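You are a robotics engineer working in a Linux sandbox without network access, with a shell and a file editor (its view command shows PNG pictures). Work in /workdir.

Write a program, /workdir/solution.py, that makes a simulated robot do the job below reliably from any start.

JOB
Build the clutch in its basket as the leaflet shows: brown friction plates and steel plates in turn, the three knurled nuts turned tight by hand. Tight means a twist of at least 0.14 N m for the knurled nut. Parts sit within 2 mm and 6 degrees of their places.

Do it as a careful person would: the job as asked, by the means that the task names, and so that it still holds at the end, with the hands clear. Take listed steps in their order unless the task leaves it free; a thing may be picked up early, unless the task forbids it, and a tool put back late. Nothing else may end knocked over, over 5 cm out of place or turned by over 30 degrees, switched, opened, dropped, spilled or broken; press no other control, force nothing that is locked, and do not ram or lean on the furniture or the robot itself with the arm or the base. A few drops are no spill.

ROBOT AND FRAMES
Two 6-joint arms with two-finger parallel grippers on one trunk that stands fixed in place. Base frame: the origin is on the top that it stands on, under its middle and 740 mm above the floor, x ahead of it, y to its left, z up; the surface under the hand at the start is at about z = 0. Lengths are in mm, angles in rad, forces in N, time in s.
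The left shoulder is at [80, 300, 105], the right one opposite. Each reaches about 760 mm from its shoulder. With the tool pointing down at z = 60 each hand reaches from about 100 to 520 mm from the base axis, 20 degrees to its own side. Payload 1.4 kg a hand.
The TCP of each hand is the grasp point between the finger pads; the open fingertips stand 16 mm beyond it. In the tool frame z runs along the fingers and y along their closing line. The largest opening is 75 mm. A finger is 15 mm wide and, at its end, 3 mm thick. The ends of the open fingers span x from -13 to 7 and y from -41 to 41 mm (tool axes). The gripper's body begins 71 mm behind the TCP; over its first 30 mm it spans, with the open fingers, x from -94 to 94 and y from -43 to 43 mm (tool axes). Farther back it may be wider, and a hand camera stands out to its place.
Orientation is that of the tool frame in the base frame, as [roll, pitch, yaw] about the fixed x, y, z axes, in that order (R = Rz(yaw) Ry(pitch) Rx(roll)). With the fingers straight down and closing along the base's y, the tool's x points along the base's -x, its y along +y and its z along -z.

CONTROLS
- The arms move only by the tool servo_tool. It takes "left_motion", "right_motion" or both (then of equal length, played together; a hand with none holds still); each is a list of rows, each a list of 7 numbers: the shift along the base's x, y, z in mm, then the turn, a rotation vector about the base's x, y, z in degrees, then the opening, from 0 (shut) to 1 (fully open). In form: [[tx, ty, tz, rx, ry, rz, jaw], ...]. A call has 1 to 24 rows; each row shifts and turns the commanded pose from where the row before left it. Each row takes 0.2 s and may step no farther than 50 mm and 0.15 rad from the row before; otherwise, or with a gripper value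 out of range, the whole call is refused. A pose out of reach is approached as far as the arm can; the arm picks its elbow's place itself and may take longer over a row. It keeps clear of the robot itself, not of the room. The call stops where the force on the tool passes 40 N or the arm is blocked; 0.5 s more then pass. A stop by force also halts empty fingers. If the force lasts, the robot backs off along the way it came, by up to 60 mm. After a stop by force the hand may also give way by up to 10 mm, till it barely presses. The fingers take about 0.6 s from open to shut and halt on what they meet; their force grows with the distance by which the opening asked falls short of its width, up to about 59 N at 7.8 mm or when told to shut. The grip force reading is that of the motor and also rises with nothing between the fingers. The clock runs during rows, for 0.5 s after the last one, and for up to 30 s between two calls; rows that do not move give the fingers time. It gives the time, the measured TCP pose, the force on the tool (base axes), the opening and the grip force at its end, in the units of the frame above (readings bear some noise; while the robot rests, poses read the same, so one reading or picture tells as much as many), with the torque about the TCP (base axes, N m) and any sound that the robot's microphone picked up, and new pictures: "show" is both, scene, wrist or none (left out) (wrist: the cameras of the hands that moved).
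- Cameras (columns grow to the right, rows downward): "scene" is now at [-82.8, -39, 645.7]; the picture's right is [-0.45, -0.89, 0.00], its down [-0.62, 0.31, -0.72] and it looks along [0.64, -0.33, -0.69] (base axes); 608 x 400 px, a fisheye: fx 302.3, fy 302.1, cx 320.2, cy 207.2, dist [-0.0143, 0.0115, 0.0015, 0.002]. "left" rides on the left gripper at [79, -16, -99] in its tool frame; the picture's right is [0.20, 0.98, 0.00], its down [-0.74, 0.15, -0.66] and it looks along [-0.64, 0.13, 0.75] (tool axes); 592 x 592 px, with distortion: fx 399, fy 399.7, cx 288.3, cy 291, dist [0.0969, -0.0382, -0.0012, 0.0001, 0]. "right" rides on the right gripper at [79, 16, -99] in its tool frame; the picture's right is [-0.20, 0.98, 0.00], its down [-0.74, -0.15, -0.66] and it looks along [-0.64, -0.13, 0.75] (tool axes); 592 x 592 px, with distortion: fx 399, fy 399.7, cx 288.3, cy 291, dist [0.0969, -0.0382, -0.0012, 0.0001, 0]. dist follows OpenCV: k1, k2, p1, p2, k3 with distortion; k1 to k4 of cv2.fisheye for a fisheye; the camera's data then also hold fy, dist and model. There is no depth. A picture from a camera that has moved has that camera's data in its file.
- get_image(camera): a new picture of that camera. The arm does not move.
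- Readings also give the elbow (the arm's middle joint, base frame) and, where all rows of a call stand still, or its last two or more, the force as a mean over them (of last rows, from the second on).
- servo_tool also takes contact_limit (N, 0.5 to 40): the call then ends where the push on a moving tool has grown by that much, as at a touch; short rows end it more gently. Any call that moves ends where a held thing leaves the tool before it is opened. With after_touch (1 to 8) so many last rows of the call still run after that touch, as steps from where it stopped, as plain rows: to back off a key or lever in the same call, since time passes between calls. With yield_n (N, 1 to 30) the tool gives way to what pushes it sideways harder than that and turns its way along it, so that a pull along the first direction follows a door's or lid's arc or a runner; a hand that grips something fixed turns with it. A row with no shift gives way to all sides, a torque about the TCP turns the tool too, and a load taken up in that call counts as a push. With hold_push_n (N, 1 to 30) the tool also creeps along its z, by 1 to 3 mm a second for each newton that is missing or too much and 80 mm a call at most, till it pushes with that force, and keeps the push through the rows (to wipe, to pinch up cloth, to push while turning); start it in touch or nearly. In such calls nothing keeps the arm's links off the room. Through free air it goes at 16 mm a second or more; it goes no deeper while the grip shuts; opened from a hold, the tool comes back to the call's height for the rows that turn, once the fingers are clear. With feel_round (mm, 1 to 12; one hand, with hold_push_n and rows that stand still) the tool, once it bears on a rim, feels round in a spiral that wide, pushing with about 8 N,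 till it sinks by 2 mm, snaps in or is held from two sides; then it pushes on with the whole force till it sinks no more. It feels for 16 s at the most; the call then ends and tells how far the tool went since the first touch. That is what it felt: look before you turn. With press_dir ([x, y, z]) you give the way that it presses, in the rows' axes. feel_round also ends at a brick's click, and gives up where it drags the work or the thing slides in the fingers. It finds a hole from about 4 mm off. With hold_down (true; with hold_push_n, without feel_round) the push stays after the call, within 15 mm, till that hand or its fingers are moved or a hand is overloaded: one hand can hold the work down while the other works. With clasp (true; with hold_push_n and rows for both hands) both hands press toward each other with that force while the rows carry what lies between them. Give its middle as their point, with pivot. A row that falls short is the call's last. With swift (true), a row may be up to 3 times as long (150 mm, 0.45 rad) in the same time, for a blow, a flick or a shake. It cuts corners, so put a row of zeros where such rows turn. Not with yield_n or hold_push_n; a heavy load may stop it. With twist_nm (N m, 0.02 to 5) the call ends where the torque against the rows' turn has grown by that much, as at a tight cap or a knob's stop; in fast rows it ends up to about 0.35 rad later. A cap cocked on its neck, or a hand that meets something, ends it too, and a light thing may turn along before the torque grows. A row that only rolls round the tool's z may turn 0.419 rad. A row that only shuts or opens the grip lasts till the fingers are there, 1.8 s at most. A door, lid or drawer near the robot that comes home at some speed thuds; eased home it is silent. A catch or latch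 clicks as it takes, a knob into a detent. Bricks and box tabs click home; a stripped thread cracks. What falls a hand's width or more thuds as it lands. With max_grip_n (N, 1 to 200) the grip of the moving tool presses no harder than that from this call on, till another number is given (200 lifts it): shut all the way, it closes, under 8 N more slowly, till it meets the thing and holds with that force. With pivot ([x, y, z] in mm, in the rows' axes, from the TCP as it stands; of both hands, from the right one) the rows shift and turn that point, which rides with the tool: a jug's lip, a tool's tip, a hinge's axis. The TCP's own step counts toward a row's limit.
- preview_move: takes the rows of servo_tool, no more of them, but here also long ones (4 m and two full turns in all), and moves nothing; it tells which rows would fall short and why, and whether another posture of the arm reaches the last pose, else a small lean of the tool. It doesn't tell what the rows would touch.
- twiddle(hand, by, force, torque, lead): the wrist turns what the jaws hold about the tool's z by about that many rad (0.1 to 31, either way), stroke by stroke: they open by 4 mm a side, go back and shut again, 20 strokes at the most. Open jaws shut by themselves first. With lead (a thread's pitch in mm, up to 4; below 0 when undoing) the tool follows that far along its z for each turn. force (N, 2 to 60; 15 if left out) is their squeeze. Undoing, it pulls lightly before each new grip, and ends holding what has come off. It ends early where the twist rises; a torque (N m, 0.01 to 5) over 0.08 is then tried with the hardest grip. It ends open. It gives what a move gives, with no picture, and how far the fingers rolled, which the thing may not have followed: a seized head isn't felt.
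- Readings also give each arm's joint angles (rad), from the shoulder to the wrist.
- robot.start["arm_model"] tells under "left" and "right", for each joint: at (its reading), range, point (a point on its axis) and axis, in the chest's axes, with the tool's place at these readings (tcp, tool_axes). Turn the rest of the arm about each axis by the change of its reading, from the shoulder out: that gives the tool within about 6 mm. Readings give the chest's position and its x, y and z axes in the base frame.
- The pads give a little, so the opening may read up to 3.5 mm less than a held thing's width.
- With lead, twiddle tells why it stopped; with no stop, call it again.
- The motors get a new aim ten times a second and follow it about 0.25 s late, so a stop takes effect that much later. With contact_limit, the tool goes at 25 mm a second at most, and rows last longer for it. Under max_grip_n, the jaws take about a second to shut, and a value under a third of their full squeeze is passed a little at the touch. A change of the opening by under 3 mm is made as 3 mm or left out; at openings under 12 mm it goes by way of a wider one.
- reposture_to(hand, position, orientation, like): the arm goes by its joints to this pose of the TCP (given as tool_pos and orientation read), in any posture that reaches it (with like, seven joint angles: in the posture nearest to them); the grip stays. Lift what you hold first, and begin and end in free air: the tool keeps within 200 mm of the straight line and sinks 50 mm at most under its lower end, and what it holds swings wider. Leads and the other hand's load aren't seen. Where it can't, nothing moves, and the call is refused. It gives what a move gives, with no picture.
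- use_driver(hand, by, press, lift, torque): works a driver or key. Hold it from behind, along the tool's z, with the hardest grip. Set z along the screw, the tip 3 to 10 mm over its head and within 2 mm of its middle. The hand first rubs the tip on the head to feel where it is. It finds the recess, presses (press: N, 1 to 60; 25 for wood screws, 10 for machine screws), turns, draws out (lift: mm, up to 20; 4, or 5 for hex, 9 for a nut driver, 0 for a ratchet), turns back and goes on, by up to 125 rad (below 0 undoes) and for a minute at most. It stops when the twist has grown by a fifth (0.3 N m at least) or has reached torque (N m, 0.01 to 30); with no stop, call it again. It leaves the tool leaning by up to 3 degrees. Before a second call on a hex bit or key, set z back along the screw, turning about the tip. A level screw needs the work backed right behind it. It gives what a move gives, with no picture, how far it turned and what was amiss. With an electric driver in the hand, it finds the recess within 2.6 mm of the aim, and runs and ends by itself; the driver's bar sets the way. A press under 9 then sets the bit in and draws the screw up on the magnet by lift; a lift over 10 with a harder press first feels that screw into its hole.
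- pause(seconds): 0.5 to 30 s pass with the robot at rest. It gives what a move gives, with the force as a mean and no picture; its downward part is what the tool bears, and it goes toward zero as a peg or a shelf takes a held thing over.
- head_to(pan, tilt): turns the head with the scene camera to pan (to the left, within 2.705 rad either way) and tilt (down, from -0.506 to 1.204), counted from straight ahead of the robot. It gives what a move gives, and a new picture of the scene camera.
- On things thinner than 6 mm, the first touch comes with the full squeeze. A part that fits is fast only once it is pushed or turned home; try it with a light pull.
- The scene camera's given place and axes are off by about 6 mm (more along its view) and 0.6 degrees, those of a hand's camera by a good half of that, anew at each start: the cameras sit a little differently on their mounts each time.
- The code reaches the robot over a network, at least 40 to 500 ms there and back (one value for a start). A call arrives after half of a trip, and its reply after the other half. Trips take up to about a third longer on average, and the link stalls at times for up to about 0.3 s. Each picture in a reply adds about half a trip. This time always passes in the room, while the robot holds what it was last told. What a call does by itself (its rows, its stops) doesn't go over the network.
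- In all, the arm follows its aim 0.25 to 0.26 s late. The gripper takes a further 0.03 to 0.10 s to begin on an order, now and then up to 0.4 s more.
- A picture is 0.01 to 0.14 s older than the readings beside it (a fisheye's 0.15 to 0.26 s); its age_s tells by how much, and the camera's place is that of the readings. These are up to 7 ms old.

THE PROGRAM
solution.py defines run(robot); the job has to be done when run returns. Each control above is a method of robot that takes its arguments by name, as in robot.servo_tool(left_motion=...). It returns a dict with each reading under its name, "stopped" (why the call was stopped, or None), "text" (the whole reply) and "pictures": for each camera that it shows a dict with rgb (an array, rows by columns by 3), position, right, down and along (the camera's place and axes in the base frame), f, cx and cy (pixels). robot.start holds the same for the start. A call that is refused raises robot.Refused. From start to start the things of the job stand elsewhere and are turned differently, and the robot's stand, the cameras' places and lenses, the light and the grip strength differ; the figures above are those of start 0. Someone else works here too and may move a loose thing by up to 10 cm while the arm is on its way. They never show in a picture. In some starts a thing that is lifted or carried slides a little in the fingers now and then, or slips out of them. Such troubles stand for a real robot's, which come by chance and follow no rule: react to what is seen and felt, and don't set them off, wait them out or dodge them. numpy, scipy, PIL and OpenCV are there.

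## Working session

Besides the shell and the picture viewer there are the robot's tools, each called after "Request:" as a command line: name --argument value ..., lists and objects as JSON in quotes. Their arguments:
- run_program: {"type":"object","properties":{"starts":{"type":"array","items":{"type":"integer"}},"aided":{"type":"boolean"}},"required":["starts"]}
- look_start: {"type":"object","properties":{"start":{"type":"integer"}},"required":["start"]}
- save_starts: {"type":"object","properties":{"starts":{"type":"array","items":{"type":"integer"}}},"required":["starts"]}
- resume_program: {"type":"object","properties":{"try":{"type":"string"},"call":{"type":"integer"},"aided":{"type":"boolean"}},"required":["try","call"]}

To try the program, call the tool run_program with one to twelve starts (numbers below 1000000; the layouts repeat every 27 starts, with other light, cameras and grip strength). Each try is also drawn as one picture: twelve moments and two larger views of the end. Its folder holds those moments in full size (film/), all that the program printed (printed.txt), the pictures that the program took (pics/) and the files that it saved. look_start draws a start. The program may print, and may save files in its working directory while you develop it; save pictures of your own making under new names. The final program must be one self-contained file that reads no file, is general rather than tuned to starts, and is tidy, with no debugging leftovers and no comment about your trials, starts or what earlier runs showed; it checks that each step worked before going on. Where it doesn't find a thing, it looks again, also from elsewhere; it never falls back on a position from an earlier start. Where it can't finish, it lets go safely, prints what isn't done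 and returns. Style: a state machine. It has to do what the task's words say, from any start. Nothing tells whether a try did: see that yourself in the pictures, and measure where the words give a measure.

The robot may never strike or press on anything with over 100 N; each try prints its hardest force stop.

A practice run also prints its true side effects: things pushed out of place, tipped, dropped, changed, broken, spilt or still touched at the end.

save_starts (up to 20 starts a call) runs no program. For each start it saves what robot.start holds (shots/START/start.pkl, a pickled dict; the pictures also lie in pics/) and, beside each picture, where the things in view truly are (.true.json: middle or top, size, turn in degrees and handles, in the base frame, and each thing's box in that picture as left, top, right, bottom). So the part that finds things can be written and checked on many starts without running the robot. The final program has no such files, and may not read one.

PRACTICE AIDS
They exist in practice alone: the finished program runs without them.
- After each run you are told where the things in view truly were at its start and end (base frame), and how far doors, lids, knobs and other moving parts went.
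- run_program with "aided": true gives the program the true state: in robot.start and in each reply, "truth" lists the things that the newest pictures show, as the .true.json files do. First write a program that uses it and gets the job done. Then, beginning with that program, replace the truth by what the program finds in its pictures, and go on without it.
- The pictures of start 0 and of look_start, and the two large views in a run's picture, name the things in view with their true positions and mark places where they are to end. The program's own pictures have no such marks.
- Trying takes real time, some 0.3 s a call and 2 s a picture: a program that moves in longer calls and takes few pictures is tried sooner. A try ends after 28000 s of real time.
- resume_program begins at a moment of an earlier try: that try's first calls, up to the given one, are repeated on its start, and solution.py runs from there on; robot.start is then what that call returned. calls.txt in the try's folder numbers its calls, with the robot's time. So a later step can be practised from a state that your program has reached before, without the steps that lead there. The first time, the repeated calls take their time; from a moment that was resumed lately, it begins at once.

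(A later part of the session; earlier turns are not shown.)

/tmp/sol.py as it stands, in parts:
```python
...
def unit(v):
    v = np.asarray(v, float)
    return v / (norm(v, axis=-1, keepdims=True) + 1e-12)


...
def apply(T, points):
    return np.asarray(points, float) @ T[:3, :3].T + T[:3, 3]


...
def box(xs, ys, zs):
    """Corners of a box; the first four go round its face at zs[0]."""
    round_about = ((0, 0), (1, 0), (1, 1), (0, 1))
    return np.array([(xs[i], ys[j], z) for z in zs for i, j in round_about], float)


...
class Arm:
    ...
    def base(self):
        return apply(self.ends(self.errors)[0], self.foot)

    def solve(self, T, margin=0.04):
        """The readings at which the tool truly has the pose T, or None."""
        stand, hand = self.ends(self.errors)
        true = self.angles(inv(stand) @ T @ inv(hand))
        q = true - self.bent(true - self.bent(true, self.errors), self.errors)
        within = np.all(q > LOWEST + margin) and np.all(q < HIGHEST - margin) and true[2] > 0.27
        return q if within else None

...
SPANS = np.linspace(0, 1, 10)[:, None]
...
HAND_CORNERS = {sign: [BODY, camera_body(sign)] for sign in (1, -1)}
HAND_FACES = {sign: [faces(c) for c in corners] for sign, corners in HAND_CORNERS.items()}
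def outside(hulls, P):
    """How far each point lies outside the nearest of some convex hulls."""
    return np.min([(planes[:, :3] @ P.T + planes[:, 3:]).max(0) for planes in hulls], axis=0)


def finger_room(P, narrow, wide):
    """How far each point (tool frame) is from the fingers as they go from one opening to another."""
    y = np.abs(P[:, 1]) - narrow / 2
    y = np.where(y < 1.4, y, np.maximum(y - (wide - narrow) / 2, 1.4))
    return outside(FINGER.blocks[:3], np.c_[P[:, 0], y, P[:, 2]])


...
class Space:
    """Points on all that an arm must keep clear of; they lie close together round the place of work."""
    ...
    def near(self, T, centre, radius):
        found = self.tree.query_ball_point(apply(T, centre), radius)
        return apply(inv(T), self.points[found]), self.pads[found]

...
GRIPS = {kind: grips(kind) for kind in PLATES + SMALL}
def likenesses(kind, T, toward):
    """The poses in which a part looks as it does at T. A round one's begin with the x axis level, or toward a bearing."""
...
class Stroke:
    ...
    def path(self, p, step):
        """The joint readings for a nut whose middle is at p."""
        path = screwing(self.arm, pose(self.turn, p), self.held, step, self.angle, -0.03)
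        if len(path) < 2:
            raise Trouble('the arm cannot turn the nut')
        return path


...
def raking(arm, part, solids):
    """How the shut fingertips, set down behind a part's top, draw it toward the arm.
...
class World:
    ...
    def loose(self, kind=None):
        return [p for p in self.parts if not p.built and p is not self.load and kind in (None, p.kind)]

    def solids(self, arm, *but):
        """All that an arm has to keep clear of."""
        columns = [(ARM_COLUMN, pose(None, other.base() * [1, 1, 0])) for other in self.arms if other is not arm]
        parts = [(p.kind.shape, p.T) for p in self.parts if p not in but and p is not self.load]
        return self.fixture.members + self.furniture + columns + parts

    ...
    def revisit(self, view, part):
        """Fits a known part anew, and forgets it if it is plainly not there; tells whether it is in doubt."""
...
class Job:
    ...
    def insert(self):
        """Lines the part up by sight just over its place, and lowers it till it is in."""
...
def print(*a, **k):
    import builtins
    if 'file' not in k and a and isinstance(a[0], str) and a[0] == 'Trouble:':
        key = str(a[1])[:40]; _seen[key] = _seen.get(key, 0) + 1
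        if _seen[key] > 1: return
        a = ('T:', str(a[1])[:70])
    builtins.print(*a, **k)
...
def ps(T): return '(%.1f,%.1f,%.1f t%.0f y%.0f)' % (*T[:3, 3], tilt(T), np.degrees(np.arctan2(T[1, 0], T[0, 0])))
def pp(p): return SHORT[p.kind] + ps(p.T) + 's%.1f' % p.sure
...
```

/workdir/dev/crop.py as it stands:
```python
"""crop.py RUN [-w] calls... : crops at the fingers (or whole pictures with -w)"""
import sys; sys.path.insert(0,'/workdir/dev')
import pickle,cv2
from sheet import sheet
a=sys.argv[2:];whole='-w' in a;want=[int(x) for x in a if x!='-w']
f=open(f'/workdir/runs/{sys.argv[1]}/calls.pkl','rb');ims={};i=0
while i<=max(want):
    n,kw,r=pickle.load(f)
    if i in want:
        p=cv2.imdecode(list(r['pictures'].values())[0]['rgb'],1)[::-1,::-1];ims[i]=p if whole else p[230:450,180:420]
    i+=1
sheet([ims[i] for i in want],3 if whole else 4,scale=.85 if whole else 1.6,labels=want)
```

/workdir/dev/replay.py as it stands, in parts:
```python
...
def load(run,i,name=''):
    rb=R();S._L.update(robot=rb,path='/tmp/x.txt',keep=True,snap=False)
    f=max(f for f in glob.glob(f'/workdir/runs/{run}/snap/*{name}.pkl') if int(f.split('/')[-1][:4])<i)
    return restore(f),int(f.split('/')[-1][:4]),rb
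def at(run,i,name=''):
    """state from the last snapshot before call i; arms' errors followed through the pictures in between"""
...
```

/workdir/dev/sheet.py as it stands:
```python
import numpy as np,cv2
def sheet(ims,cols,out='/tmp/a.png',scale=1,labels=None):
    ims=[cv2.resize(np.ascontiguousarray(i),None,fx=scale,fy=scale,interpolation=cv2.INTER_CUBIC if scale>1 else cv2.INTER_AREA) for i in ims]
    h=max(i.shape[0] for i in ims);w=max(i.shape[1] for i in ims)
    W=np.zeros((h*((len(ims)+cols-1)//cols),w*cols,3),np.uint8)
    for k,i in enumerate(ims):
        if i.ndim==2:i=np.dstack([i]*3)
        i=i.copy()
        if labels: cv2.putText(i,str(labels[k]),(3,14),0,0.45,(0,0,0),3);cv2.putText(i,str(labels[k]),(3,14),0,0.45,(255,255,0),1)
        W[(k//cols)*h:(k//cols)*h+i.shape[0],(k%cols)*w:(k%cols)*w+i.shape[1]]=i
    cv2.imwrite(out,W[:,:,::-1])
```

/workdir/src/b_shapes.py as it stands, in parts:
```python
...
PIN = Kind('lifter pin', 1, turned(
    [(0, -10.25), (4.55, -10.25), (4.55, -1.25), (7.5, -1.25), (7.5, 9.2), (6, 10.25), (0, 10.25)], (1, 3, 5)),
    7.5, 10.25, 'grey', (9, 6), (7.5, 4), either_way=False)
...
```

View /tmp/a.png

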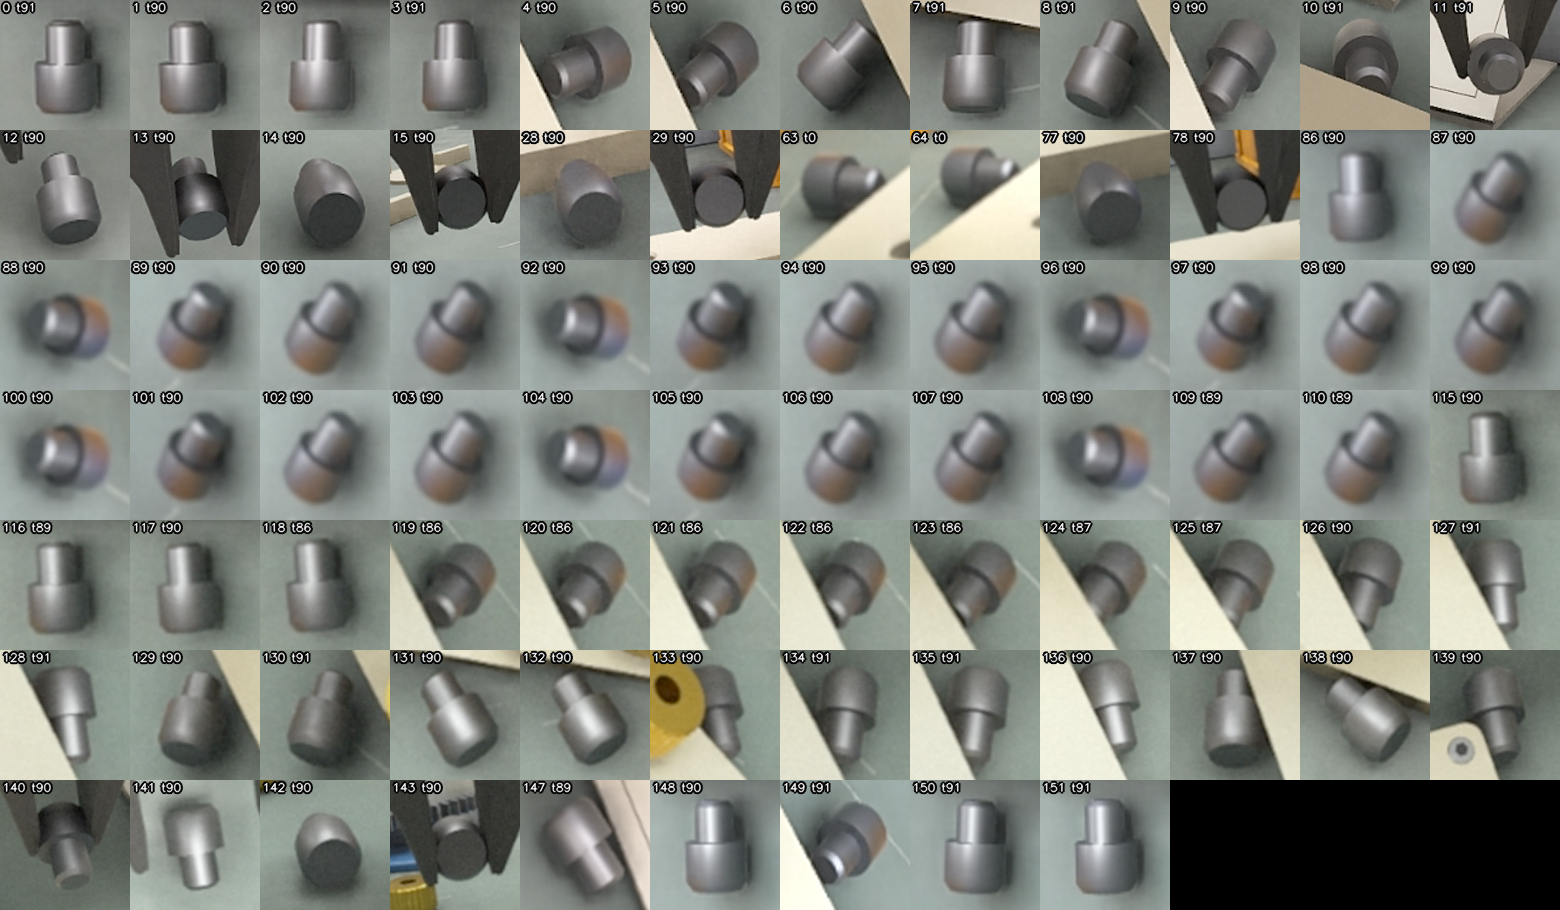

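```bash
cd /workdir && cat > /tmp/r2.py <<'E'
import sys; sys.path.insert(0,'/workdir/dev')
from replay import *
for run,call in (('024_start235',209),('024_start235',215),('024_start181',289),('024_start181',321),('024_start181',474),('024_start176',269),('024_start176',279),('024_start176',310)):
    job,view,arm=at(run,call);w=job.world;arm=w.right
    p=job.part if job.part and job.part.kind is PIN else w.loose(PIN)[0]
    for _ in range(1): w.revisit(view,p)
    inward=(arm.base()-p.p)[:2]
    print(run,call,pp(p),'axis',p.T[:3,2],'base',arm.base(),'dist %.0f'%norm(inward),'inward',unit(inward),'leaflet',ps(w.furniture[3][1]))
    print('   ',[pp(q) for q in w.loose() if norm(q.p-p.p)<130 and q is not p])
E
python /tmp/r2.py; cat /tmp/r1.py
```

```text
024_start235 209 pin(175.4,-360.5,6.3 t90 y-157)s1.7 axis [ 1.    0.04 -0.01] base [-302.74  187.5   101.82] dist 727 inward [-0.66  0.75] leaflet (222.6,26.4,1.7 t1 y1)
    ['nut(219.4,-261.0,7.0 t0 y-0)s1.3']
024_start235 215 pin(175.4,-360.7,6.3 t91 y-168)s1.7 axis [ 1.    0.04 -0.02] base [-302.69  187.55  101.98] dist 727 inward [-0.66  0.75] leaflet (222.6,26.4,1.7 t1 y1)
    ['nut(219.8,-260.8,7.0 t0 y-0)s1.5']
024_start181 289 pin(174.9,-357.0,7.5 t90 y-178)s1.7 axis [ 1.    0.04 -0.  ] base [-302.6   187.56  101.65] dist 724 inward [-0.66  0.75] leaflet (222.3,27.6,2.7 t1 y2)
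    ['nut(219.7,-260.8,6.9 t1 y-0)s1.4']
024_start181 321 pin(175.5,-352.8,7.5 t90 y24)s1.4 axis [0.99 0.14 0.  ] base [-302.55  187.56  101.81] dist 722 inward [-0.66  0.75] leaflet (222.3,27.6,2.7 t1 y2)
    ['nut(220.4,-260.6,6.9 t0 y1)s1.4', 'pin(175.8,-351.0,6.2 t85 y-33)s1.6']
import sys,re,time; sys.path.insert(0,'/workdir/dev')
from replay import *
for run in sys.argv[1:]:
  for l in open(f'/workdir/runs/{run}/log.txt'):
    m=re.match(r'#(\d+).*== rake (\w+)\((\S+),(\S+),(\S+) t(\d+) y(-?\d+)\)',l)
    if not m: continue
    i=int(m[1])
    if run=='023_start154' and i>210: break
    job,view,arm=at(run,i,'choose');w=job.world
    p=np.array([float(x) for x in m.groups()[2:5]]);kind=S._CONST[m[2]]
    w.perceive(arm)
    part=min((q for q in w.parts if q.kind is kind),key=lambda q:norm(q.p-p))
    t=time.time();r=raking(arm,part,w.solids(arm,part))
    print(run[4:],i,pp(part),'r %.0f'%norm((part.p-arm.base())[:2]),r and (ps(r[0]),ps(r[1]),r[2][:2],arm.solve(r[0],-.1)),'%.1fs'%(time.time()-t))Traceback (most recent call last):
  File "/tmp/r2.py", line 6, in <module>
    for _ in range(1): w.revisit(view,p)
                       ~~~~~~~~~^^^^^^^^
  File "/workdir/dev/soldev.py", line 1803, in revisit
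    self.parts.remove(part)
    ~~~~~~~~~~~~~~~~~^^^^^^
ValueError: list.remove(x): x not in list
```

```bash
cd /workdir && cat > /tmp/r3.py <<'E'
import sys; sys.path.insert(0,'/workdir/dev')
from replay import *
run='024_start176'
job,n,rb=load(run,312,'recover');w=job.world;arm=w.right;p=job.part
print(n,pp(p),p.T[:3,2],ps(w.furniture[3][1]),[pp(q) for q in w.loose() if norm(q.p-p.p)<150 and q is not p], 'dist',norm((p.p-arm.base())[:2]))
def why(space,q,narrow,wide):
    T, joints = arm.tool(q), arm.joints(q)
    links = [a + SPANS * (b - a) for a, b in zip(joints, joints[1:])]
    r=dict(body_table=apply(T, np.vstack(HAND_CORNERS[arm.sign]))[:, 2].min() - 1,tip=apply(T, box((-5, 7), (-wide / 2 - 2.8, wide / 2 + 2.8), (16,)))[:, 2].min() + 2.5,links=space.tall.query(np.vstack(links), distance_upper_bound=120)[0].min() - 50)
    P, pads = space.near(T, [-20, 0, -20], 105)
    if len(P): g=finger_room(P, narrow, wide) - pads; r['finger%s'%apply(T,P[g.argmin()]).round()]=g.min()
    P, pads = space.near(T, [0, 0, -120], 150)
    if len(P): g=outside(HAND_FACES[arm.sign], P) - pads-3; r['body%s'%apply(T,P[g.argmin()]).round()]=g.min()
    k=min(r,key=r.get);return k,round(r[k],1)
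sp=Space(w.solids(arm,p),p.p);res=[]
for g in GRIPS[PIN]:
    for T in likenesses(PIN,p.T,p.p-arm.base()):
        tool=T@inv(g.held);q=arm.solve(tool,.02) if tool[2,2]<-.5 and abs(tool[2,1])<.5 else None
        if q is not None: res.append((why(sp,q,*sorted((g.width,g.loose))),round(g.slant),round(tool[2,1],2),q))
for r in sorted(res,key=lambda r:-r[0][1])[:8]: print(r)
print('rake')
room=Space.room;seen=[]
def rm(s,a,q,n,wd):
    r=room(s,a,q,n,wd);seen.append((why(s,q,n,wd),round(r,1),ps(a.tool(q)),q));return r
Space.room=rm
print(raking(arm,p,w.solids(arm,p)),len(seen))
for r in sorted([s for s in seen if s[1]<=2],key=lambda r:-r[1])[:8]: print(r)
E
python /tmp/r3.py; python dev/crop.py 024_start176 -w 269 277 279 288 308 310
```

```text
310 pin(207.0,-159.4,7.4 t89 y105)s1.9 [-0.24  0.97  0.01] (223.6,12.7,3.1 t2 y-1) ['nut(89.4,-92.4,7.1 t1 y1)s2.2', 'nut(156.0,-61.2,7.0 t1 y1)s1.9', 'nut(217.1,-249.5,6.9 t1 y-1)s1.8'] dist 639.6090074471717
(('tip', np.float64(-4.8)), 53, np.float64(0.5), array([0.16, 0.92, 1.13, 0.35, 1.64, 0.84]))
(('tip', np.float64(-4.8)), 53, np.float64(0.5), array([0.16, 0.91, 1.15, 0.35, 1.64, 0.84]))
(('finger[ 220. -149.    5.]', np.float64(-5.0)), 53, np.float64(0.26), array([0.22, 1.12, 0.66, 0.79, 1.82, 0.75]))
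(('tip', np.float64(-5.0)), 60, np.float64(0.5), array([0.13, 1.01, 0.93, 0.55, 1.53, 0.82]))
(('tip', np.float64(-5.1)), 49, np.float64(0.5), array([0.18, 0.88, 1.24, 0.25, 1.71, 0.85]))
(('finger[ 220. -149.    5.]', np.float64(-5.1)), 49, np.float64(0.26), array([0.23, 1.04, 0.84, 0.64, 1.88, 0.75]))
(('finger[ 220. -149.    5.]', np.float64(-5.1)), 60, np.float64(0.5), array([0.12, 1.01, 0.91, 0.56, 1.53, 0.81]))
(('tip', np.float64(-5.2)), 49, np.float64(0.5), array([0.18, 0.89, 1.22, 0.25, 1.71, 0.84]))
rake
None 1508
(('finger[ 227. -161.   20.]', np.float64(2.0)), np.float64(2.0), '(198.6,-157.7,25.2 t124 y55)', array([ 0.08,  0.84,  1.48, -0.1 ,  1.48,  1.49]))
(('finger[ 227. -161.   20.]', np.float64(1.8)), np.float64(1.8), '(198.1,-157.4,24.7 t121 y55)', array([ 0.08,  0.83,  1.54, -0.2 ,  1.47,  1.5 ]))
(('finger[ 219. -161.    5.]', np.float64(1.4)), np.float64(1.4), '(200.8,-159.9,23.8 t124 y-125)', array([ 0.26,  0.85,  1.48, -0.12,  1.63, -1.55]))
(('finger[ 219. -161.    5.]', np.float64(1.3)), np.float64(1.3), '(200.3,-159.6,23.5 t121 y-125)', array([ 0.26,  0.84,  1.53, -0.22,  1.63, -1.55]))
(('finger[ 227. -161.   20.]', np.float64(1.2)), np.float64(1.2), '(199.9,-157.0,24.2 t121 y55)', array([ 0.08,  0.84,  1.53, -0.2 ,  1.48,  1.5 ]))
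(('finger[ 223. -161.   13.]', np.float64(1.1)), np.float64(1.1), '(200.4,-157.3,24.7 t124 y55)', array([ 0.08,  0.84,  1.47, -0.1 ,  1.48,  1.5 ]))
(('finger[ 219. -161.    5.]', np.float64(1.0)), np.float64(1.0), '(201.1,-159.8,23.7 t124 y-125)', array([ 0.26,  0.85,  1.48, -0.12,  1.63, -1.55]))
(('finger[ 219. -161.    5.]', np.float64(1.0)), np.float64(1.0), '(200.7,-159.5,23.4 t121 y-125)', array([ 0.26,  0.84,  1.53, -0.22,  1.63, -1.55]))
```

```bash
cd /workdir; ls; ls keep dev; wc -l src/*; cat build.sh
```

```text
build.sh
dev
keep
pics
runs
shots
solution.py
src
start0
dev:
__pycache__
around.sh
cal.pkl
calls.py
cam.py
cl.py
crop.py
dims.py
dry.py
dset.py
ed.py
exp1.py
exp2.py
exp_common.py
grasps.py
joints.py
kin.py
kin0.py
lay.py
lg.sh
logproxy.py
ls.py
m_basket.py
m_cal.py
m_far.py
m_finger.py
m_full.py
m_nut.py
m_plates.py
m_probe.py
m_small.py
m_survey.py
m_tight.py
m_tight2.py
m_try.py
measure.py
mkset.py
p4.pkl
ptest.py
replay.py
resnap.py
shape.py
sheet.py
sol.py
soldev.py
stagecache.py
startkeys.pkl
stats.py
trace.py

keep:
src_019
src_023
src_024
   106 src/a_geometry.py
   271 src/b_shapes.py
   213 src/c_vision.py
   191 src/d_arm.py
   466 src/e_plan.py
   324 src/f_find.py
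   338 src/g_world.py
   555 src/h_job.py
  2464 total
#!/bin/bash
# build.sh [dev main file]  -> solution.py ; dev/sol.py = src only ; dev/soldev.py = src + trace
cd /workdir
cat src/[a-z]_*.py > dev/sol.py
cat dev/sol.py dev/logproxy.py dev/trace.py > dev/soldev.py
if [ -n "$1" ]; then cat dev/soldev.py "$1" > /tmp/sol.py; else cp dev/sol.py /tmp/sol.py; fi
python -m py_compile /tmp/sol.py && cp /tmp/sol.py solution.py
```

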